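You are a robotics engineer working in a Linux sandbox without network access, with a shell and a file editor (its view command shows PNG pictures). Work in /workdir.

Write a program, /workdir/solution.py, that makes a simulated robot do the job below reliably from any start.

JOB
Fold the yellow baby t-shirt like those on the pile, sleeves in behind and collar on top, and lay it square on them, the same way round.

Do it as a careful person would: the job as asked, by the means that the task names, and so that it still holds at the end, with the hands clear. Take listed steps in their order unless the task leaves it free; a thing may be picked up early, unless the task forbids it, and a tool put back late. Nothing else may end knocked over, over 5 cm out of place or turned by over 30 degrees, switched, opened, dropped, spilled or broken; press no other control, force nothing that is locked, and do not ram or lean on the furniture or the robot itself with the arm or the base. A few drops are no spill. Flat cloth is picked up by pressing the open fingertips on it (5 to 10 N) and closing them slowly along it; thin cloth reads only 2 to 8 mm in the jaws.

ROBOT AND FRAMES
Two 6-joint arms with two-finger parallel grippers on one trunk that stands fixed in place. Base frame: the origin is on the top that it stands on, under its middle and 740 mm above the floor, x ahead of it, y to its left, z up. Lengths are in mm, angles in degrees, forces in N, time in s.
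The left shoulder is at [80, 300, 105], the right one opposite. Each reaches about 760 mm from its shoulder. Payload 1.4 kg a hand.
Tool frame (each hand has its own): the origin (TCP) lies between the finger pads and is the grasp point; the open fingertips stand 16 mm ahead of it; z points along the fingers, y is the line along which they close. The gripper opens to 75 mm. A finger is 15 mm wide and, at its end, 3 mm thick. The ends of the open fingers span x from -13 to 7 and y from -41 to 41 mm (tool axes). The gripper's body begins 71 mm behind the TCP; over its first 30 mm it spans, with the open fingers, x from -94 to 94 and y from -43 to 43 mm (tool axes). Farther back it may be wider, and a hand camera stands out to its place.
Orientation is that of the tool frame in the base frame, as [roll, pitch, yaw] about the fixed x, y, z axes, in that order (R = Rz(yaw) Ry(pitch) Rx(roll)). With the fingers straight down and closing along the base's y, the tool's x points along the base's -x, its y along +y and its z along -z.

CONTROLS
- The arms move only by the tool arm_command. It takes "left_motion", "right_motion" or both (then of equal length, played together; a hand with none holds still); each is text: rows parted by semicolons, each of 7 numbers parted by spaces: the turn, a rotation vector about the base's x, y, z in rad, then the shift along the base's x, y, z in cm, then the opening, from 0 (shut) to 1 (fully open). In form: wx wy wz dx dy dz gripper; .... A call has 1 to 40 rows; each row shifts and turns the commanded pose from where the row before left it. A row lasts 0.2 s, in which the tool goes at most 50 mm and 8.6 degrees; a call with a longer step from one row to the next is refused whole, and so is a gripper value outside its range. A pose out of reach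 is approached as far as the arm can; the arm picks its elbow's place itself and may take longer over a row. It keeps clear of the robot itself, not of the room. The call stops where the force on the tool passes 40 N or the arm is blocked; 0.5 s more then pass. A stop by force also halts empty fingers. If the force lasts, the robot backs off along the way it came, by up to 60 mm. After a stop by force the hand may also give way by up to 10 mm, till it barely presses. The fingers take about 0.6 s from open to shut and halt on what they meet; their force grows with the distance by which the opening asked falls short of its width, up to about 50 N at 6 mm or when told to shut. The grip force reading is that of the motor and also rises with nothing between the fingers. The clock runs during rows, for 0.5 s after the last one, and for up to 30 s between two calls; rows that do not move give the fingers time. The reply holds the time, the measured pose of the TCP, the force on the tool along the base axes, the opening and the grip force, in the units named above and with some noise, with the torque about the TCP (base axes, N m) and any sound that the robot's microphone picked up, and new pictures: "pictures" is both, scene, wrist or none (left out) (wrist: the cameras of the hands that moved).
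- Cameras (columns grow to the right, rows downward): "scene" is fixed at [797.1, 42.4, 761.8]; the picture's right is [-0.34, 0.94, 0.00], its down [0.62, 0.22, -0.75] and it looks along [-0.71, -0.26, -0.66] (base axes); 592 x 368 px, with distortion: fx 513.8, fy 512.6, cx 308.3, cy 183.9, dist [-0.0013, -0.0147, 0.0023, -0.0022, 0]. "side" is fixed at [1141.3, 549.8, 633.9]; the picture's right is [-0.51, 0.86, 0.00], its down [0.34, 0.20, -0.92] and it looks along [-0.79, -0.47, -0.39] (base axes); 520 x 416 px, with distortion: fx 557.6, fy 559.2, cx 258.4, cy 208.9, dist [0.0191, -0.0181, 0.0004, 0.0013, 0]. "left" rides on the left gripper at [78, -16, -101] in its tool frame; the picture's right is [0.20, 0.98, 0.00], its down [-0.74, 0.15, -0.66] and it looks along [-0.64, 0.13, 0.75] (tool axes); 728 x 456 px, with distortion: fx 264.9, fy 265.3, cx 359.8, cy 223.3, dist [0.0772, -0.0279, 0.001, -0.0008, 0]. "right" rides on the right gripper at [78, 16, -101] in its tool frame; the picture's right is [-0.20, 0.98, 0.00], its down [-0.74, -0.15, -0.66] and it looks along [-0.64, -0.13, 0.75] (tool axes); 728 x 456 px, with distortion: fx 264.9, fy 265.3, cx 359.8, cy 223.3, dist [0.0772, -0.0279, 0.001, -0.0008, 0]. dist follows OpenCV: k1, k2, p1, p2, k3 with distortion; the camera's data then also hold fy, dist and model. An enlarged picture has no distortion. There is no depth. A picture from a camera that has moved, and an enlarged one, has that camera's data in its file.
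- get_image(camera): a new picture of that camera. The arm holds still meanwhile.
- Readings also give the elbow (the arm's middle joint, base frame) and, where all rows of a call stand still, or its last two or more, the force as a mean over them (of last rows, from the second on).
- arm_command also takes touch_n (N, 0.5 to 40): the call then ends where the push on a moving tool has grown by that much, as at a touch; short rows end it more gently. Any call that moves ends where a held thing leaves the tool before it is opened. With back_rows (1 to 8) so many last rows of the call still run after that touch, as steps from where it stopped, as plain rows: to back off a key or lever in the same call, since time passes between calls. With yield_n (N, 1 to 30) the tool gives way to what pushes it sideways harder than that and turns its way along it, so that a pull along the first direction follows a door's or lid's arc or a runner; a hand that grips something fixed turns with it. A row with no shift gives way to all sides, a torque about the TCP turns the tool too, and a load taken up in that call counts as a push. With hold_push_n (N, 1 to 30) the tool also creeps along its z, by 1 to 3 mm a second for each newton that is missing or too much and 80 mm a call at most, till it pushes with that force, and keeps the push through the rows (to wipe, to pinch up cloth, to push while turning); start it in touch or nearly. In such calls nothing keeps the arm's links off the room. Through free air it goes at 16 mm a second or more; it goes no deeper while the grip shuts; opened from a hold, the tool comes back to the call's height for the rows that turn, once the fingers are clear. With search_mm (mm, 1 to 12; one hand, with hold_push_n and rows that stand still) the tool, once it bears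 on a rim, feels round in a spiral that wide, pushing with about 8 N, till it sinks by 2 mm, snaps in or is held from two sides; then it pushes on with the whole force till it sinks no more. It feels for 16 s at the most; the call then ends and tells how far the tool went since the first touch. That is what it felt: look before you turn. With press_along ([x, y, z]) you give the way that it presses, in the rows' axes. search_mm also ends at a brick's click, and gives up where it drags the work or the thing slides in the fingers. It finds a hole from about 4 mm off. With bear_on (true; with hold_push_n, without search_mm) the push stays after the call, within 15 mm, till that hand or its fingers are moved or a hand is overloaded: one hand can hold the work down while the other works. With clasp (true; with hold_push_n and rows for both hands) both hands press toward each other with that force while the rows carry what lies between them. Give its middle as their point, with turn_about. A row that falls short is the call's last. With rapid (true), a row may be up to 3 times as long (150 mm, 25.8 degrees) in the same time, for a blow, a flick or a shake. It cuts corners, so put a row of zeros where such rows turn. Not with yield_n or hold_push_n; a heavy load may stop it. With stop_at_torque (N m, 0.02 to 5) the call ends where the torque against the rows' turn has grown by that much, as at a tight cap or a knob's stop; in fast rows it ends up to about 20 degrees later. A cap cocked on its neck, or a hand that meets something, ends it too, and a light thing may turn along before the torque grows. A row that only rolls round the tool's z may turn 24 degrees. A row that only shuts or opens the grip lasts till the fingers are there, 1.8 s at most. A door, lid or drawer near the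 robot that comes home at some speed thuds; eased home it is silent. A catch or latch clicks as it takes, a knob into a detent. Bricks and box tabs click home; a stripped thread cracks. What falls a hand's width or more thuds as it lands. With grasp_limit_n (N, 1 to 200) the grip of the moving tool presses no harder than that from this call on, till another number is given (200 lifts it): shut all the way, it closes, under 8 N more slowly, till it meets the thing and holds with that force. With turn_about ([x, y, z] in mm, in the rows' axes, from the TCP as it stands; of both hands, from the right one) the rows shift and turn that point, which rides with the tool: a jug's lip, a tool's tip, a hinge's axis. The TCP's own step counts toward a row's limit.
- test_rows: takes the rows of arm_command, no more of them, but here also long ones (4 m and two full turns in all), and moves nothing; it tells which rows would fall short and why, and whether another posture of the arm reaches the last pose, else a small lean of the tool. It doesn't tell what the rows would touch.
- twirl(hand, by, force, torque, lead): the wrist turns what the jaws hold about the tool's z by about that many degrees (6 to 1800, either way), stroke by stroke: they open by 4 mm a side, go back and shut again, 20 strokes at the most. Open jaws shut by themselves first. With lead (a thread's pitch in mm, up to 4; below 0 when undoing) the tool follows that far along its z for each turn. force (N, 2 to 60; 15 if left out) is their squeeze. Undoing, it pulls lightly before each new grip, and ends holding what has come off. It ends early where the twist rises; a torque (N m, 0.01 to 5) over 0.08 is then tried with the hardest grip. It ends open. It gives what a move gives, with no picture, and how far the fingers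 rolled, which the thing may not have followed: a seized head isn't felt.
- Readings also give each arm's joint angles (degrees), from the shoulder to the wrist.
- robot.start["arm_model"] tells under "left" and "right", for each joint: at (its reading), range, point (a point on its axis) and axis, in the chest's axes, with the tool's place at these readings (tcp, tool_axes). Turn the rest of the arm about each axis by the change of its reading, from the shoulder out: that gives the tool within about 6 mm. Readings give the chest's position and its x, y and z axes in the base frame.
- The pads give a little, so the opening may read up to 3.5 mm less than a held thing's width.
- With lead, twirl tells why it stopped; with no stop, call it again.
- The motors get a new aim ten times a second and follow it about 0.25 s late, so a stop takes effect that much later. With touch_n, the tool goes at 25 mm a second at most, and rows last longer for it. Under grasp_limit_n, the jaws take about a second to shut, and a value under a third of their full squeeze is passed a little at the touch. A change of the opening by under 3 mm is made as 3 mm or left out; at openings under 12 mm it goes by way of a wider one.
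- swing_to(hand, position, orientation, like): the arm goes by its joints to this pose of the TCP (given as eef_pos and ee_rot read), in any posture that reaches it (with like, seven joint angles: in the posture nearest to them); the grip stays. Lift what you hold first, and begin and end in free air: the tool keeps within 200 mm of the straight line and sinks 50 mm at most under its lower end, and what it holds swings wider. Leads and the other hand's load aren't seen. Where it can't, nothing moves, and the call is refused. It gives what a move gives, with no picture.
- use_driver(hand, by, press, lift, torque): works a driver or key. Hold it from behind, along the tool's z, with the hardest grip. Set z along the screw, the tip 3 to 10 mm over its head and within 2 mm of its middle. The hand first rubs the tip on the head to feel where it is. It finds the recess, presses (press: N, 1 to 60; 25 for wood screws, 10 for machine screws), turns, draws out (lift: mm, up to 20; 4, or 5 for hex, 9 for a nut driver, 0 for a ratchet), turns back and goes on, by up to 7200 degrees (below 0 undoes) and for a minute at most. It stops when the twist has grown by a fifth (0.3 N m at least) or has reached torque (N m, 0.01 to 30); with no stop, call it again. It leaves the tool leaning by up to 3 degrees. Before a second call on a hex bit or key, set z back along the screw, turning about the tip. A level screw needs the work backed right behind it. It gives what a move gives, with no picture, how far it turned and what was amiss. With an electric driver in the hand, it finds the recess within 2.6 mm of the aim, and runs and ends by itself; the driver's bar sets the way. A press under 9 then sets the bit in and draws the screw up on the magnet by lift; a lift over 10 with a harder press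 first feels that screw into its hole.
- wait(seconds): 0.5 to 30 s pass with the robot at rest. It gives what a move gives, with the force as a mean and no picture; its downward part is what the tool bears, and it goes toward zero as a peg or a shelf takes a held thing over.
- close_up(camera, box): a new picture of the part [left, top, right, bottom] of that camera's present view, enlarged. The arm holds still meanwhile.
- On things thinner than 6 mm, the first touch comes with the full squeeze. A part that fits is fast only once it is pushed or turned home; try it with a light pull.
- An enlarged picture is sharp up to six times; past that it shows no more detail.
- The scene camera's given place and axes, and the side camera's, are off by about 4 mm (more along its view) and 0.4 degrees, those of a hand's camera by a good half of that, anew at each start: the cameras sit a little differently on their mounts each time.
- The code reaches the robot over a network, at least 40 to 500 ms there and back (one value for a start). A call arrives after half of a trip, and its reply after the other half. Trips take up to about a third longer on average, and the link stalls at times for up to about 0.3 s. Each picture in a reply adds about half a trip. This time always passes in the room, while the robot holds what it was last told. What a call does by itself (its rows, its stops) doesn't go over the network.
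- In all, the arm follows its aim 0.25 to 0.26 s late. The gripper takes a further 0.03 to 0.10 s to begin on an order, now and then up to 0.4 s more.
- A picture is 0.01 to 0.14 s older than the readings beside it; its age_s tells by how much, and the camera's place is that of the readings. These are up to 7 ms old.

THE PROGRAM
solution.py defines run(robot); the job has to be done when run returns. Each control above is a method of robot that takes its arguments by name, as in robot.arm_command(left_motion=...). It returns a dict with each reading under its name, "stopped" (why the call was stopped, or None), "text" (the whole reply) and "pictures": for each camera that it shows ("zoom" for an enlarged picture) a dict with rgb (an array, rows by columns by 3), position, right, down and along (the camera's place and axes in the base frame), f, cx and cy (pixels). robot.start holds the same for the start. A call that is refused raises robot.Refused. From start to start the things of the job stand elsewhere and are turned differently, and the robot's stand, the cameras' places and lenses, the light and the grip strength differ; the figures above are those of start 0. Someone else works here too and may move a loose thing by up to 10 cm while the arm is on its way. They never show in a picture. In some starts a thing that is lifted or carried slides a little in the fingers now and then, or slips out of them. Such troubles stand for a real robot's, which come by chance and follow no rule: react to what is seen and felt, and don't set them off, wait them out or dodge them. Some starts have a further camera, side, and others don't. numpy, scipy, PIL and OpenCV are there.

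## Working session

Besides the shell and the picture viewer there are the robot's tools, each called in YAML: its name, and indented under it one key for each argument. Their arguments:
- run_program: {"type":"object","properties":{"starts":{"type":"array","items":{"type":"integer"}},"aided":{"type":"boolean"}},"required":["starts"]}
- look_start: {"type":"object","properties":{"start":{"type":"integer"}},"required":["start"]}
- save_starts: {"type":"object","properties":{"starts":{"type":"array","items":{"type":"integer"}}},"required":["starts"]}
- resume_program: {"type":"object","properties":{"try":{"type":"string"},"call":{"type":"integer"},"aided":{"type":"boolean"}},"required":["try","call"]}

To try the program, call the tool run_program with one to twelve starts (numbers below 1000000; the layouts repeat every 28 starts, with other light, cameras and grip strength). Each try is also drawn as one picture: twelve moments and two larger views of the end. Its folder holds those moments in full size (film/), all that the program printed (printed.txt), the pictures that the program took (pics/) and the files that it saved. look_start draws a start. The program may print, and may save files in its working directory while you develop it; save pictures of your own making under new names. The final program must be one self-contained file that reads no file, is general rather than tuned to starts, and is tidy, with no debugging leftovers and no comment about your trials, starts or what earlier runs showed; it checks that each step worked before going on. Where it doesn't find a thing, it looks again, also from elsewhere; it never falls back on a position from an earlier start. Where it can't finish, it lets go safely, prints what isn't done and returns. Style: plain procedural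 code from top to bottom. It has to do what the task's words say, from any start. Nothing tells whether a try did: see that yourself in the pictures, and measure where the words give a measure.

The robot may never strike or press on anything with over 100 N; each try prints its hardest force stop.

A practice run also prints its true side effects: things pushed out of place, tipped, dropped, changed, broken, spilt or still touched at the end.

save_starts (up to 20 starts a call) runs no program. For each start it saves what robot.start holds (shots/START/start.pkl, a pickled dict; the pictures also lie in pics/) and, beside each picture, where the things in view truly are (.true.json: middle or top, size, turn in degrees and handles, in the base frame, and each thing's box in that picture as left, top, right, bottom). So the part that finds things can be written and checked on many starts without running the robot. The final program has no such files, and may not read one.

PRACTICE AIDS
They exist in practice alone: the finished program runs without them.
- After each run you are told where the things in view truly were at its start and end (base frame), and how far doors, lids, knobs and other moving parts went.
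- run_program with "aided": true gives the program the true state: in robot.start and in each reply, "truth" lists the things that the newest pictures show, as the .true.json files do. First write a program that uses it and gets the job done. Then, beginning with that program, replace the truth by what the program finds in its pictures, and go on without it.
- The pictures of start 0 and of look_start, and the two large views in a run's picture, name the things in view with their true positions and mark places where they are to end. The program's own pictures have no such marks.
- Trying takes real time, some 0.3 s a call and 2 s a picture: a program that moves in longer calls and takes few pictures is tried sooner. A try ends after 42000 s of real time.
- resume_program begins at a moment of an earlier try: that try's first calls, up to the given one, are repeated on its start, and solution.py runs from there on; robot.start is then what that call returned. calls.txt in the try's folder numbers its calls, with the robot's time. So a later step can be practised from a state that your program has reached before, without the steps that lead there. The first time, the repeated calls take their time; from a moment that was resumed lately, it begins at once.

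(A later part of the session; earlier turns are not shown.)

View /workdir/view/a.png

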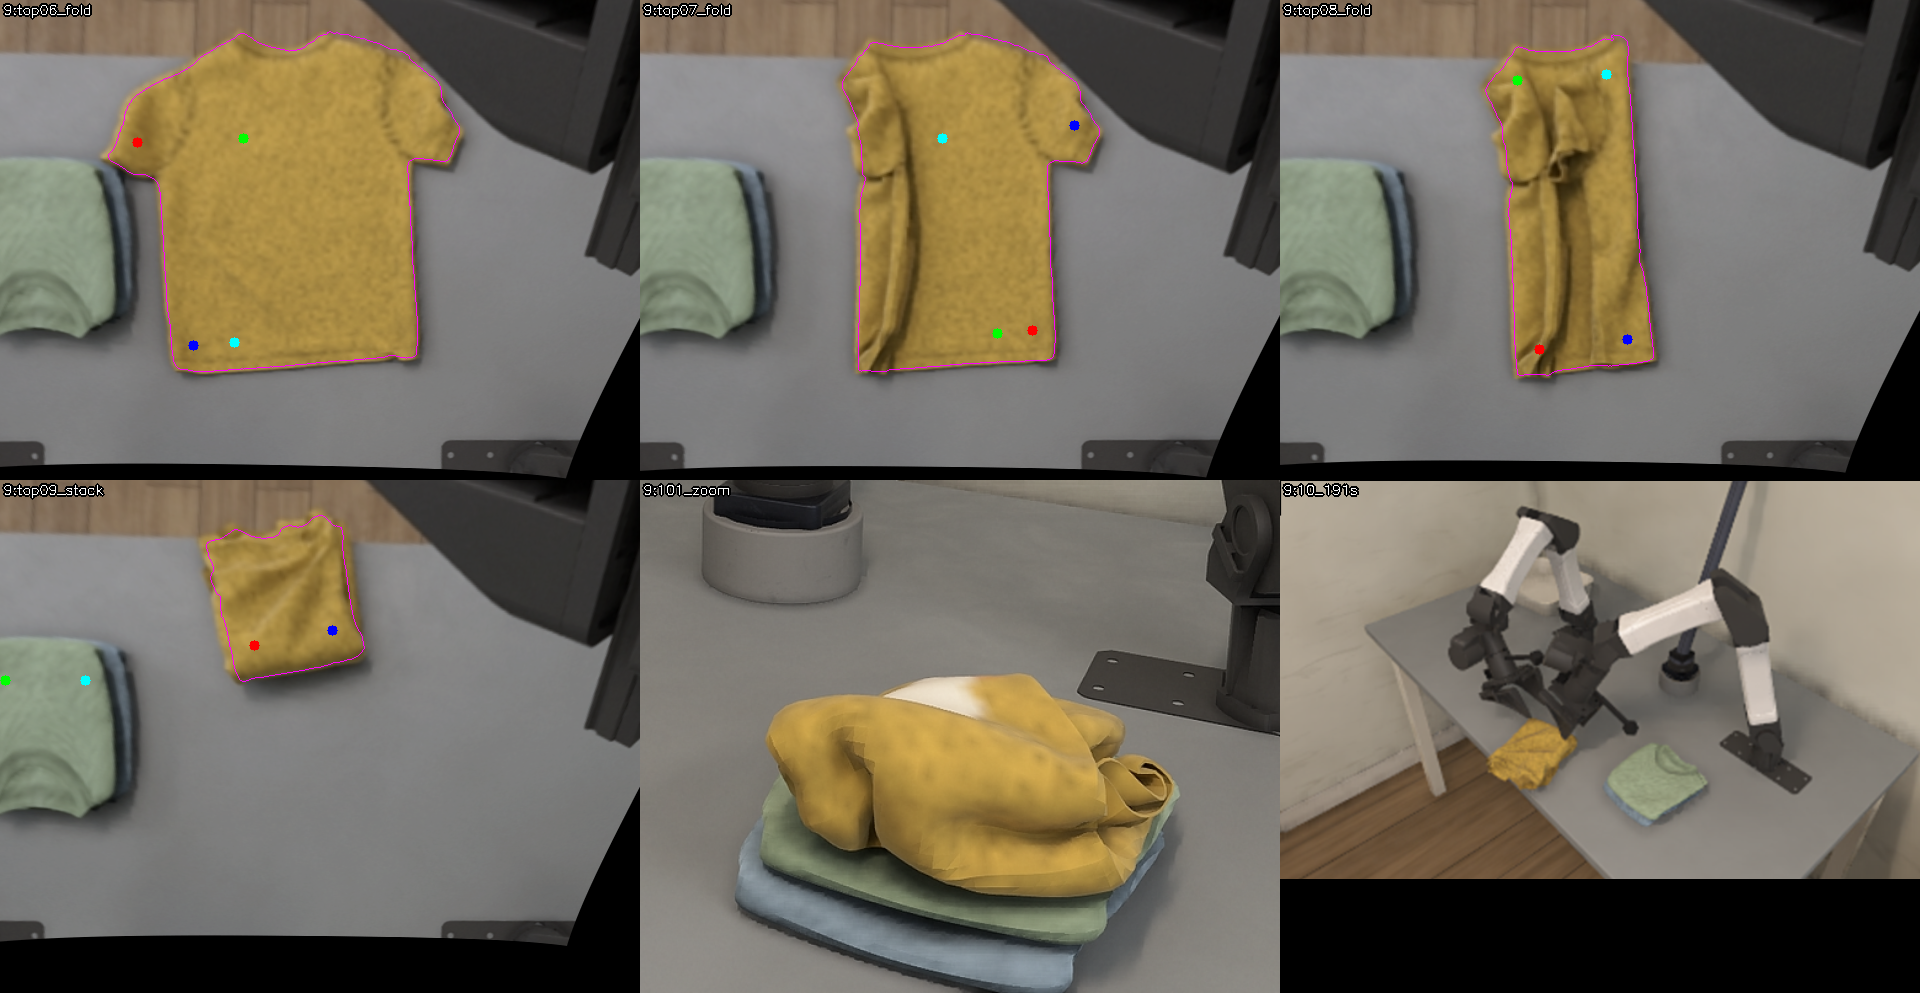

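```bash
cd /workdir && ls && wc -l src/*.py && cat build.sh
```

```text
__pycache__
build.sh
old
pics
runs
shots
solution.py
src
start0
tools
view
  204 src/act.py
   40 src/dbg.py
  126 src/fit.py
  269 src/fold.py
  168 src/kin.py
   12 src/main0.py
  135 src/mot.py
    1 src/off6.py
   82 src/top.py
  129 src/vis.py
 1166 total
#!/bin/bash
# build.sh part... : solution.py = library + parts
cd /workdir; (cd src; cat kin.py mot.py vis.py top.py fit.py act.py fold.py dbg.py "$@") > solution.py
```

```bash
cd /workdir && cat src/main0.py src/fold.py
```

```text
def run(robot):
    begin(robot)
    try:
        say('CAL', calibrate()); find_pile(); state['held'] = []
        state['edge'] = table_edge(views_from(SURVEY)[0]); say('EDGE', state['edge']); state['farthest'] += 150.0 * (state['edge'] < FARTHEST)
        mask, frame = flatten()
        mask = fold(mask, frame)
        if mask is not None and stack(mask, heading(frame[1][0])):
            keep_views('done', views_from(ASIDE)); zoom(at(state['pile'][0], 50), 230)
    except Failed as e: print(e)
    keep(None, find_shirt()[1]); print('real', int(time.time() - T0))


# ---------------------------------------------------------------- looking

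SURVEY = {"left": np.array([-27.0, 7.0, 33.0, 88.0, -30.0, -105.0]),
          "right": np.array([-6.0, -9.0, 63.0, 88.0, 52.0, 88.0])}
ASIDE = {"left": np.array([27.0, -32.0, 73.0, 92.0, -24.0, -105.0]),
         "right": np.array([-27.0, -19.0, 62.0, 92.0, -36.0, -105.0])}


def find_shirt(height=8.0):
    """The cameras that show the shirt, and its cells."""
    for postures in (SURVEY, ASIDE, SURVEY):
        cameras = state["cameras"] = views_from(postures)
        mask = shirt_mask(cameras, height)
        if mask.sum() > 6000:
            return cameras, mask
    raise Failed("the yellow t-shirt is not to be seen")


def find_pile():
    for postures in (ASIDE, SURVEY, PARKED):
        cameras = views_from(postures) + [look("scene")] * (postures is PARKED)
        keep_views("pile", cameras)
        for found in filter(None, map(pile_in, cameras)):
            state["pile"], state["pile size"] = found
            say("PILE", found[0][0], heading(found[0][1][0]), found[1])
            return
    raise Failed("the pile of folded shirts is not to be seen")


def lane(half):
    """The y about which something of this half width lies clear of the pile, and in reach of both hands."""
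    y = state["pile"][0][1]
    return np.clip(y - 100.0 - half, -140.0, -50.0) if y > -100.0 else np.clip(y + 100.0 + half, -70.0, 0.0)


# ---------------------------------------------------------------- spreading the shirt out

def laying(spots, inwards, wide, apart, hang, end, line, run, **grip):
    """Lifts the shirt till it hangs, turns the spots' line, and draws it down over the length run to the frame end."""
    middle = np.mean(spots, 0)
    turn = wrap(line - heading(spots[0] - spots[-1])) * (len(spots) - 1)
    hub = out_of(end, (np.clip(into(end, middle)[0], 130.0, 200.0), 0.0))
    close, low = length(spots[0] - spots[-1]), min(hang, run - 20.0)
    way = [(0.85 * middle + 0.15 * hub, 80.0, 0.0, close, 0.0), ((middle + hub) / 2, 0.85 * hang, 0.4, close, 0.0),
           (hub, hang + 30.0, 1.0, close, 0.0), (hub, hang + 30.0, 1.0, wide, 0.0)]
    way += [(out_of(end, (u, 0.0)), z, 1.0, apart, tilt) for u, z, tilt in (
        (run, hang + 15.0, 0.0), (0.75 * run, low - 40.0, 0.0), (40.0, 25.0, 10.0), (0.0, 14.0, 15.0))]
    return action(spots, inwards, [[stop(xy + gap / 2 * toward(heading(spot - middle) + share * turn), z, share * turn, tilt * end[1][0])
                                    for xy, z, share, gap, tilt in way] for spot in spots], BRUSH_OFF, **grip)


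def aside():
    """Where a lay across the table ends, clear of the pile."""
    return frame_at((min(state["edge"] - 135.0, 310.0), lane(0.0) + 50.0), -90.0)


def spreadings(corners, edge, apart=None):
    """Ways to lay the shirt across the table by one corner, or toward the robot by two that are held that far apart."""
    spots, inwards = [point + (26.0 if edge else 14.0) * inward for point, inward, _ in corners], [inward for _, inward, _ in corners]
    if len(corners) == 1:
        ways = [(0.0, 0.0, 385.0, aside(), 0.0, run) for run in (430.0, 250.0)]
    else:
        wide, apart = apart or 410.0, apart or 330.0
        end = frame_at((190.0, lane(apart / 2 + 40.0)), 0.0)
        lines = sorted((90.0, -90.0), key=lambda line: abs(wrap(line - heading(spots[0] - spots[1]))))
        ways = [(wide, apart, 250.0 if apart > 300.0 else 290.0, end, line, 330.0) for line in lines]
    return (laying(spots, inwards, *way, slack=45.0 if edge else 90.0, thick=28.0, edge=edge) for way in ways)


def span():
    left, right = (p + axes @ FINGERTIPS for p, axes in map(pose, HANDS))
    return length(left - right)


def spread(mask):
    """Opens the shirt out: by two corners if they lie far apart, else by the one that hung lowest the last time."""
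    held = state["held"] or [points_of(mask).mean(0)]
    corners = corners_of(mask & box(frame_at((0, 0), 0), (0, state["edge"]), (-900, 900)))

    def farthest_from(places):
        return sorted(corners, key=lambda corner: 0.8 * max(corner[2], 70.0) - length(corner[0] - places).min())

    least = 240.0 if mask.sum() > 50000 else state["least"]
    pairs = [(first, second) for first in farthest_from(held)[:2] for second in farthest_from([first[0]])
             if length(first[0] - held).min() > 70.0 and length(first[0] - second[0]) > least]
    for chosen, edge in itertools.product(pairs + list(zip(farthest_from(held))), (True, False)):
        plan = first_plan(spreadings(chosen, edge))
        if plan:
            break
    else:
        raise Failed("no corner of the shirt is in reach")
    say("SPREAD", [(c[0].round(), round(c[2])) for c in chosen], round(length(chosen[0][0] - chosen[-1][0])), edge)
    state["least"] = min(state["least"] - 20.0, 335.0) if len(chosen) == 1 else np.inf
    state["held"] = [point for point, _, _ in chosen]
    if not grab(plan, mask):
        return
    if len(chosen) == 2 and carry(plan, 0, 3):
        move(paths_of(plan, stops_of(plan, 3, 4)), speed=8.0, touch_n=6.0)
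        say("  span", round(span()))
        plan = replanned(plan, spreadings(chosen, edge, span() - 14.0))
        if span() > 320.0:
            state["least"] = 200.0
    if not plan:
        let_go(HANDS)
        return
    finish(plan, 4 * (len(chosen) - 1))
    state["held"] = [job["end"] for job in plan["jobs"].values()]


def folding_place():
    """Where the hem is to lie: the body beside the pile, and the sleeve beyond it."""
    return frame_at((np.clip(state["pile"][0][0] - 115.0, 135.0, 200.0), max(lane(HALF_WIDTH + 12.0), -80.0)), 0.0)


def lay_by_hem(mask, hem, face_up):
    """Lays the shirt face down at the folding place or, where that needs too great a turn, part of the way round.

    Tells whether it was laid at the folding place.
    """
    spots = []
    for side in SIDES[::-1] if face_up else SIDES:
        v = side * (edge_at(mask, hem, 24.0, side) - 24.0)
        spots.append(out_of(hem, (extent(mask, hem, 0, v)[0] + 22.0, v)))
    apart, inwards, place = length(spots[0] - spots[1]) + 2.0, [hem[1][0]] * 2, folding_place()
    end = out_of(place, (18.0, 0.0)), place[1]
    plan = direct = first_plan(laying(spots, inwards, apart, apart, 303.0, end, 90.0, run, slack=45.0) for run in (368.0, 340.0))
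    plan = plan or first_plan(laying(spots, inwards, apart, apart, 303.0, aside(), 0.0, run, slack=45.0) for run in (340.0, 290.0, 240.0, 190.0))
    say("HEM", hem[0], round(heading(hem[1][0])), "up" * int(face_up), "direct" if direct else "turn" if plan else "none")
    if not plan:
        spread(mask)
    elif grab(plan, mask):
        finish(plan)
        state["held"] = [job["end"] for job in plan["jobs"].values()]
    return bool(direct)


def flat_frame(mask, hem):
    """The frame of the shirt if it lies flat with its sleeves out and its collar ahead, else None."""
    rows = np.array([30.0, 70.0, 110.0, 150.0])
    edges = np.array([extent(mask, hem, 1, u) for u in rows])
    slope, start = np.polyfit(rows, edges.mean(1), 1)
    frame = frame_at(out_of(hem, (0.0, start + 30.0 * slope)), heading(hem[1][0]) + np.degrees(slope) / 2)
    ends = [out_of(frame, (extent(mask, frame, 0, v)[1], v)) for v in (-85.0, -42.0, 0.0, 42.0, 85.0)]
    short = [(u - into(frame, end)[0]) * (end[0] < state["edge"] - 12.0) for u, end in zip((304, 325, 315, 325, 304), ends)]
    sleeves = [(side * into(frame, points_of(mask))[:, 1]).max() for side in SIDES]
    say("  flat?", frame[0], round(heading(frame[1][0])), "widths", np.ptp(edges, axis=1), "short", np.array(short), "sleeves", np.array(sleeves))
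    flat = np.ptp(edges, axis=1).min() > 2 * HALF_WIDTH - 22.0 and max(short) < 22.0 and min(sleeves) > 142.0
    return frame if flat and abs(heading(frame[1][0])) < 30.0 else None


def flatten():
    """Works on the shirt till it lies flat and face down; gives its cells and its frame."""
    lays = 0
    for step in range(10):
        cameras, mask = find_shirt()
        hem, face_up = hem_in(mask, state["held"]), shows_print(cameras, mask)
        frame = hem and not face_up and flat_frame(mask, hem)
        if frame and all(first_plan(side_folds(mask, frame, side)) for side in SIDES):
            return mask, frame
        if hem and lays < 6:
            lays += 1 + 2 * lay_by_hem(mask, hem, face_up)
        else:
            spread(mask)
            lays = 0
    raise Failed("the shirt does not come to lie flat")


# ---------------------------------------------------------------- folding and stacking

CREASE = 86.0  # from the shirt's middle line to where a side is turned over


def side_folds(mask, frame, side):
    """Ways to turn one side of the body, with its sleeve, onto the back."""
    points = into(frame, points_of(mask)) * [1.0, side]
    points = points[points[:, 0] > 170.0]
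    cuff = points[points[:, 1] > points[:, 1].max() - 30.0, 0].mean()
    out = side * frame[1][1]
    for low, opening in itertools.product((26.0, 45.0, 65.0), (44.0, 32.0)):
        near, far = (edge_at(mask, frame, u, side) - 22.0 for u in (low, cuff))
        arm, end = far - CREASE, 161.0 - near
        body = [(low, near - 6, 25, 0), (low, near - 16, 40, 0), (low, end + 14, 52, 0), (low, end - 1, 48, 10),
                (low, end - 8, 35, 25), (low, end, 14, 35)]
        sleeve = [(cuff, far - 4, 25, 0), (cuff, far - 22, 50, 0), (cuff, CREASE + 10, arm + 15, 0),
                  (cuff - 2, CREASE - 0.45 * arm, 0.85 * arm + 13, 10), (cuff - 4, CREASE - arm + 8, 45, 25),
                  (cuff - 4, CREASE - arm + 6, 20, 35)]
        ways = [[stop(out_of(frame, (u, side * v)), z, 0.0, tilt * out) for u, v, z, tilt in way] for way in (body, sleeve)]
        yield action(out_of(frame, [(low, side * near), (cuff, side * far)]), [-out, -out], ways, HOLD_DOWN, opening, slack=30.0)


def half_folds(mask, frame):
    """Ways to turn the hem of the narrowed shirt over onto its shoulders."""
    hem, chest = extent(mask, frame, 1, 28.0), extent(mask, frame, 1, 250.0)
    for inset in (24.0, 17.0, 11.0):
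        spots, ways = [], []
        for v in hem + [inset, -inset]:
            start, end = extent(mask, frame, 0, v)[0] + 24.0, SHIRT_LENGTH - 38.0
            spots.append(out_of(frame, (start, v)))
            arch = [(0.02, 0.2, 0.0), (0.14, 0.4, 0.0), (0.5, 0.47, 5.0), (0.78, 0.37, 15.0), (0.94, 0.23, 25.0), (1.0, 0.1, 35.0)]
            ways.append([stop(out_of(frame, (start + share * (end - start), v + share * (chest - hem).mean())),
                              rise * (end - start), 0.0, -tilt * frame[1][0]) for share, rise, tilt in arch])
        yield action(spots, [frame[1][0]] * 2, ways, HOLD_DOWN, opening=48.0, slack=35.0, thick=18.0)


def fold(mask, frame):
    """Folds the flat shirt into a packet that lies face down; gives its cells, or None if a fold went wrong."""
    for side in SIDES:
        plan = first_plan(side_folds(mask, frame, side))
        say("SIDE", side)
        if not (plan and grab(plan, mask) and finish(plan)):
            return None
        mask = find_shirt(10.0)[1]
        edges = np.array([edge_at(mask, frame, u, side) for u in range(20, 290, 38)])
        say("  edges", edges, np.array([edge_at(mask, frame, u, -side) for u in range(20, 290, 38)]), extent(mask, frame, 0, 0.0))
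        if np.abs(edges - 75.0).max() > 25.0:
            return None
    plan = first_plan(half_folds(mask, frame))
    say("HALF")
    if not (plan and grab(plan, mask) and finish(plan)):
        return None
    return find_shirt(18.0)[1]


def packet_in(mask, way):
    """The frame in the middle of a packet's closed end that points about this way, its length and width, and how well it fills them."""
    middle, _, turn = cv2.minAreaRect(points_of(mask).astype(np.float32))
    frame = frame_at(middle, turn + 90.0 * np.round(wrap(way - turn) / 90.0))
    frame = fitted_box(mask, True, np.sqrt(12.0) * into(frame, points_of(mask)).std(0), frame)[0]
    size = np.ptp(np.percentile(into(frame, points_of(mask)), [0.2, 99.8], axis=0), axis=0)
    return (out_of(frame, (extent(mask, frame, 0, 0.0)[0], 0.0)), frame[1]), size, mask.sum() / size.prod()


def turnings(mask, packet, long, goal, floor):
    """Ways to lift a packet by the corners of its closed end, and to lay it down turned over, with its collar ahead in goal."""
    turn = wrap(heading(-goal[1][0]) - heading(packet[1][0]))
    corners = extent(mask, packet, 1, 35.0) + [24.0, -24.0]
    spots = out_of(packet, [(extent(mask, packet, 0, v)[0] + 32.0, v) for v in corners])
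    end, high = 26.0 - long / 2, floor + long + 15.0
    for over in (95.0, 80.0, 65.0, 50.0, 35.0, 20.0):
        short = max(80.0 - over, 0.0)
        way = [(out_of(packet, (u, corners.mean())), z, 0.0, 0.0) for u, z in ((35.0, 100.0), (80.0, long + 25.0))]
        way += [(out_of(goal, (a, 0.0)), z, turn, tilt) for a, z, tilt in (
            (over, high, 0.0), (over - 30.0, high - 42.0, 0.0), (end + 62.0 - short, floor + 90.0, 10.0),
            (end + 20.0 - 0.7 * short, floor + 52.0, 25.0), (end - 0.2 * short, floor + 26.0, 35.0))]
        ways = [[stop(xy + v * toward(heading(packet[1][1]) + turned), z, turned, tilt * goal[1][0]) for xy, z, turned, tilt in way]
                for v in corners - corners.mean()]
        yield action(spots, [packet[1][0]] * 2, ways, SLIP_OFF, opening=56.0, slack=8.0, thick=30.0)


def follow_pile(cameras):
    """Notes where the pile stands now, from pictures that show only a part of it."""
    found, seen = max(map(pile_cells, cameras), key=lambda cells: largest(cells[0]).sum())
    frame, misfit = fitted_box(found & box(state["pile"], (-200, 200), (-200, 200)), seen, state["pile size"], state["pile"])
    say("  pile now", frame[0], heading(frame[1][0]), misfit, found.sum())
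    keep_views("hover", cameras)


def stack(mask, way):
    """Turns the packet over onto the pile; tells whether it got there."""
    packet, size, fill = packet_in(mask, way)
    say("PACKET", packet[0], heading(packet[1][0]), size, fill)
    plan = first_plan(turnings(mask, packet, size[0], state["pile"], PILE_HEIGHT))
    if not (plan and grab(plan, mask)):
        return False
    carry(plan, 0, 3)
    follow_pile([look(hand) for hand in HANDS])
    return finish(plan, 3)
```

```bash
cd /workdir && cat src/kin.py src/mot.py
```

```text
"""Folds the yellow baby t-shirt and lays it on the pile."""
import itertools

import cv2
import numpy as np
from scipy import ndimage
from scipy.linalg import block_diag
from scipy.optimize import least_squares, minimize
from scipy.spatial.transform import Rotation

HANDS = ("left", "right")
SIDE = {"left": 1.0, "right": -1.0}
OTHER = {"left": "right", "right": "left"}
UP = np.array([0.0, 0.0, 1.0])
state = {}


class Failed(Exception):
    """The job cannot be finished."""


# ---------------------------------------------------------------- geometry

def rot(axis, degrees):
    angle = np.radians(degrees)
    i = "xyz".index(axis)
    j, k = (i + 1) % 3, (i + 2) % 3
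    matrix = np.zeros(np.shape(angle) + (3, 3))
    matrix[..., i, i] = 1.0
    matrix[..., j, j] = matrix[..., k, k] = np.cos(angle)
    matrix[..., k, j], matrix[..., j, k] = np.sin(angle), -np.sin(angle)
    return matrix


def length(v):
    return np.linalg.norm(v, axis=-1)


def unit(v):
    return np.asarray(v, float) / np.maximum(length(v), 1e-9)[..., None]


def heading(v):
    return np.degrees(np.arctan2(np.asarray(v)[..., 1], np.asarray(v)[..., 0]))


def toward(degrees):
    return np.stack([np.cos(np.radians(degrees)), np.sin(np.radians(degrees))], -1)


def wrap(degrees):
    return (degrees + 180.0) % 360.0 - 180.0


def at(xy, z):
    return np.array([xy[0], xy[1], z], float)


def turn_between(a, b):
    return Rotation.from_matrix(b @ a.T).as_rotvec()


def frame_at(origin, degrees):
    """A level frame: its origin, and its two axes as rows."""
    return np.asarray(origin, float), toward(np.array([degrees, degrees + 90.0]))


def out_of(frame, points):
    return frame[0] + np.asarray(points, float) @ frame[1]


def into(frame, points):
    return (np.asarray(points, float) - frame[0]) @ frame[1].T


# ---------------------------------------------------------------- the arms

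UPPER_ARM, FOREARM, WRIST, HAND = 264.0, 252.2, 73.3, np.array([42.5, 0.0, 167.2])
JOINT_LOW = np.array([-145.0, -85.0, 8.0, -72.0, -85.0, -115.0])
JOINT_HIGH = np.array([145.0, 115.0, 158.0, 99.5, 85.0, 115.0])
FINGERTIPS = np.array([-3.0, 0.0, 16.0])  # the middle between them, in the tool's frame
HAND_BALLS = np.array([(-14, 0, -11, 14), (-52, 38, -70, 12), (-52, -38, -70, 12), (-88, 42, -100, 14), (-90, -36, -78, 14),
                       (-80, 0, -88, 18), (-4, 34, -62, 12), (-4, -34, -62, 12), (88, -20, -112, 19), (35, -12, -112, 12),
                       (-45, 0, -95, 40), (-45, 0, -150, 37), (-47, 0, -195, 37)], float)
MAST = np.linspace([0.0, 0.0, 20.0], [0.0, 0.0, 740.0], 19), np.r_[68.0, 52.0, np.full(17, 27.0)]
FARTHEST = 575.0  # unless the table is seen to end, a wall may stand beyond this
# How an arm and its camera differ from what the readings tell, and the usual sizes of these errors.
JOINT_OFFSETS, FOOT_SHIFT, CAMERA_TURN, CAMERA_SHIFT = slice(0, 6), slice(6, 9), slice(9, 12), slice(12, 15)
USUAL_ERRORS = np.array([0.5, 1.0, 1.0, 4.0, 2.0, 4.0, 15.0, 5.0, 5.0, 0.3, 0.3, 0.3, 3.0, 3.0, 3.0])


def arm_base(hand):
    return np.array([60.0, 300.0 * SIDE[hand], 105.0]) + state["errors"][hand][FOOT_SHIFT]


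def bearing(hand, point):
    return heading(np.asarray(point)[..., :2] - arm_base(hand)[:2])


def tool_axes(yaw, tilt=(0.0, 0.0)):
    """Fingers down and turned by yaw, then tilted toward the level vector tilt by its length in degrees."""
    way = heading(tilt)
    return rot("z", way) @ rot("y", -length(tilt)) @ rot("z", yaw - way) @ np.diag([-1.0, 1.0, -1.0])


def joints_for(hand, p, axes):
    """Joint angles (between the links) of poses, and their margins to the limits in degrees."""
    c = p - axes @ HAND - arm_base(hand)
    azimuth = heading(c)
    local = rot("z", -azimuth) @ axes
    sideways = np.degrees(np.arcsin(np.clip(local[..., 1, 2], -1, 1)))
    pitch = np.degrees(np.arctan2(local[..., 0, 2], local[..., 2, 2])) % 360.0
    roll = heading((rot("x", sideways) @ rot("y", -pitch) @ local)[..., 0])
    r = length(c[..., :2]) - 20.0 - WRIST * np.sin(np.radians(pitch))
    z = c[..., 2] - WRIST * np.cos(np.radians(pitch))
    span = np.hypot(r, z)
    bend = np.arccos(np.clip((span ** 2 - UPPER_ARM ** 2 - FOREARM ** 2) / (2 * UPPER_ARM * FOREARM), -1, 1))
    shoulder = np.degrees(np.arctan2(r, z) - np.arctan2(FOREARM * np.sin(bend), UPPER_ARM + FOREARM * np.cos(bend)))
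    bend = np.degrees(bend)
    q = np.stack([azimuth, shoulder, bend, pitch - shoulder - bend, sideways, roll], -1)
    read = q - state["errors"][hand][JOINT_OFFSETS]
    spare = (UPPER_ARM + FOREARM - span[..., None]) / 2.0 - 4.0
    return q, np.concatenate([np.minimum(read - JOINT_LOW, JOINT_HIGH - read), spare], -1)


def arm_points(hand, q):
    """Shoulder, elbow, wrist, hand's root and TCP, and the tool's axes, at these joint angles."""
    plane, pitches = rot("z", q[..., 0]), np.cumsum(q[..., 1:4], -1)
    points = [arm_base(hand) + plane[..., 0] * 20.0]
    for i, link in enumerate((UPPER_ARM, FOREARM, WRIST)):
        points.append(points[-1] + link * (plane @ rot("y", pitches[..., i]))[..., 2])
    axes = plane @ rot("y", pitches[..., 2]) @ rot("x", -q[..., 4]) @ rot("z", q[..., 5])
    return np.stack(points + [points[-1] + axes @ HAND], -2), axes


def arm_balls(hand, q):
    """Centres and radii of balls that cover an arm: 8 up to the elbow, 8 from there to the wrist, then the hand's."""
    points, axes = arm_points(hand, q)
    foot = np.broadcast_to(arm_base(hand) - 90.0 * UP, points[..., 0, :].shape)
    chain = [foot, points[..., 0, :], points[..., 1, :], points[..., 2, :]]
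    links = [np.linspace(a, b, count, endpoint=False, axis=-2) for a, b, count in zip(chain, chain[1:], (2, 6, 6))]
    own = points[..., 4:, :] + (HAND_BALLS[:, :3] * [1.0, SIDE[hand], 1.0]) @ np.swapaxes(axes, -1, -2)
    motor = points[..., 3, :] - 66.0 * (rot("z", q[..., 0]) @ rot("y", q[..., 1:4].sum(-1)))[..., 0]
    radii = np.r_[45.0, 48.0, 60.0, np.full(11, 44.0), 52.0, 42.0, HAND_BALLS[:, 3]]
    return np.concatenate(links + [points[..., 2:3, :], motor[..., None, :], own], -2), radii


def gaps(a, b):
    """How far each ball of a is from the nearest one of b."""
    squares = (a[0] ** 2).sum(-1)[..., None] + (b[0] ** 2).sum(-1)[..., None, :] - 2.0 * a[0] @ np.swapaxes(b[0], -1, -2)
    return (np.sqrt(np.abs(squares)) - b[1]).min(-1) - a[1]


def room_for(hand, p, axes):
    """How freely the arm holds these poses (its joints' margins and its gaps to itself, mast and table), and its balls."""
    q, margins = joints_for(hand, p, axes)
    centres, radii = arm_balls(hand, q)
    own = gaps((centres[..., 16:, :], radii[16:]), (centres[..., :7, :], radii[:7])).min(-1)
    mast = gaps((centres[..., 8:, :], radii[8:]), MAST).min(-1)
    table = (np.minimum(centres[..., 2], state["farthest"] - centres[..., 0]) - radii)[..., 17:].min(-1)
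    return np.concatenate([margins, np.stack([own - 10.0, mast, table], -1) / 2.0 - 5.0], -1), (centres, radii)


def tcp_for(tips, axes, opening=0.0):
    """The TCP that puts the fingertips' middle over these points, and the lowest tip at their height."""
    p = tips - axes @ FINGERTIPS
    p[..., 2] += 10.0 * np.abs(axes[..., 2, 0]) + (opening / 2.0 + 2.0) * np.abs(axes[..., 2, 1])
    return p


# ---------------------------------------------------------------- moving

PARKED = {"left": np.array([25.0, -20.0, 75.0, 85.0, 0.0, -40.0]),
          "right": np.array([-25.0, -20.0, 75.0, 85.0, 0.0, 40.0])}
JAW = 75.0
APART = 14.0  # the least gap between the two arms


def offset(hand, p, axes, sign):
    """The pose to which the joints' offsets (sign 1) or their reverse (sign -1) take this one."""
    q = joints_for(hand, p, axes)[0]
    points, turns = arm_points(hand, np.array([q, q + sign * state["errors"][hand][JOINT_OFFSETS]]))
    return p + points[1, -1] - points[0, -1], turns[1] @ turns[0].T @ axes


def as_read(hand, p, axes):
    p, axes = offset(hand, p, axes, -1)
    return p - state["errors"][hand][FOOT_SHIFT], axes


def reading(hand, reply=None):
    reply = reply or state["last"]
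    return (np.array(reply[hand + "_eef_pos"], float),
            Rotation.from_euler("xyz", reply[hand + "_ee_rot"], degrees=True).as_matrix())


def pose(hand, reply=None):
    p, axes = reading(hand, reply)
    return offset(hand, p + state["errors"][hand][FOOT_SHIFT], axes, 1)


def lag(hand):
    """From where the hand has come to rest to where it is commanded."""
    return state["aim"][hand][0] - reading(hand)[0]


def joints(hand):
    return joints_for(hand, *pose(hand))[0]


def width(hand):
    return state["last"][hand + "_width"]


def begin(robot):
    state.clear()
    state.update(robot=robot, last=robot.start, farthest=FARTHEST, held=[], least=np.inf, errors={hand: 0.0 * USUAL_ERRORS for hand in HANDS})
    state["aim"] = {hand: reading(hand) for hand in HANDS}
    state["opening"] = {hand: JAW if width(hand) > 20 else 0.0 for hand in HANDS}


def send(rows, **options):
    """Plays each hand's rows of (turn, shift, opening); tells whether all of them ran."""
    text = {hand + "_motion": "; ".join(" ".join("%.4f" % v for v in [*turn, *(shift / 10.0), opening / JAW])
                                        for turn, shift, opening in steps) for hand, steps in rows.items()}
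    reply = state["last"] = state["robot"].arm_command(**text, **options)
    whole = not reply["stopped"] and "out of reach" not in reply["text"]
    for hand, steps in rows.items():
        p, axes = state["aim"][hand]
        for turn, shift, opening in steps:
            p, axes = p + shift, Rotation.from_rotvec(turn).as_matrix() @ axes
        if "hold_push_n" in options:
            p = at(p, reading(hand)[0][2] - 5.0)
        state["aim"][hand] = (p, axes) if whole else reading(hand)
        state["opening"][hand] = opening if whole or width(hand) > 12.0 else 0.0
    log(rows, options, reply)
    return whole


def move(paths, speed=48.0, rest=0, pictures="none", **options):
    """Takes each hand through its (position, axes, opening); both reach their n-th one together."""
    turn_step = 0.0029 * max(speed, 50.0)
    now = dict(state["aim"])
    rows = {hand: [] for hand in paths}
    for goals in zip(*paths.values()):
        legs = {}
        for hand, (p, axes, opening) in zip(paths, goals):
            p, axes = as_read(hand, p, axes)
            legs[hand] = turn_between(now[hand][1], axes), p - now[hand][0], opening
            now[hand] = p, axes
        count = max(max(length(turn) / turn_step, length(shift) / speed) for turn, shift, _ in legs.values())
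        count = max(1, int(np.ceil(count)))
        for hand, (turn, shift, opening) in legs.items():
            rows[hand] += [(turn / count, shift / count, opening)] * count
    for steps in rows.values():
        steps += [(np.zeros(3), np.zeros(3), steps[-1][2])] * rest
    total = len(next(iter(rows.values())))
    if speed > 50.0:
        options["rapid"] = True
    return all(send({hand: steps[first:first + 40] for hand, steps in rows.items()},
                    pictures=pictures if first + 40 >= total else "none", **options) for first in range(0, total, 40))


def sweep(stations):
    """The joint angles of both arms in small steps through these stations."""
    steps = {hand: [] for hand in HANDS}
    for start, end in zip(stations, stations[1:]):
        longest = 0.0
        for hand in HANDS:
            points, axes = arm_points(hand, np.linspace(start[hand], end[hand], 9))
            turns = Rotation.from_matrix(axes[1:] @ np.swapaxes(axes[:-1], 1, 2)).magnitude()
            longest = max(longest, 8 * length(np.diff(points[:, -1], axis=0)).max() / 85.0, 8 * turns.max() / 0.24)
        for hand in HANDS:
            steps[hand] += list(np.linspace(start[hand], end[hand], int(longest) + 2)[1:])
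    return {hand: np.array(q) for hand, q in steps.items()}


def swing_path(goals):
    """A way for both arms to these joint angles (a hand with none stays) that keeps them clear of each other."""
    start = {hand: joints(hand) for hand in HANDS}
    end = {**start, **goals}
    detours = [[], *([{**start, hand: end[hand]}] for hand in HANDS), *([{**start, hand: PARKED[hand]},
               {**end, hand: PARKED[hand]}] for hand in HANDS), [PARKED]]
    found = []
    for detour in detours:
        steps = sweep([start, *detour, end])
        apart = gaps(*(arm_balls(hand, steps[hand]) for hand in HANDS)).min(-1)
        found.append((min(apart.min() - min(apart[-1], APART + 6.0), 0.0), -len(apart), steps))
    steps = max(found, key=lambda way: way[:2])[2]
    return {hand: [(points[-1], axes) for points, axes in zip(*arm_points(hand, steps[hand]))] for hand in HANDS}


def swing(goals, opening=0.0, **options):
    """Moves the arms through free air to these joint angles, and sets the opening at the end."""
    for attempt in range(3):
        paths = {hand: [(*step, opening if i >= len(path) - 3 else state["opening"][hand]) for i, step in enumerate(path)]
                 for hand, path in swing_path(goals).items()}
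        if move(paths, speed=100.0, **options):
            return
        for hand in HANDS:
            p, axes = pose(hand)
            move({hand: [(p + 30.0 * (UP + at(toward(bearing(hand, p) + 60.0 * SIDE[hand]), 0.0)), axes, JAW / 2)]})
    raise Failed("the arms do not get to where they are sent")
```

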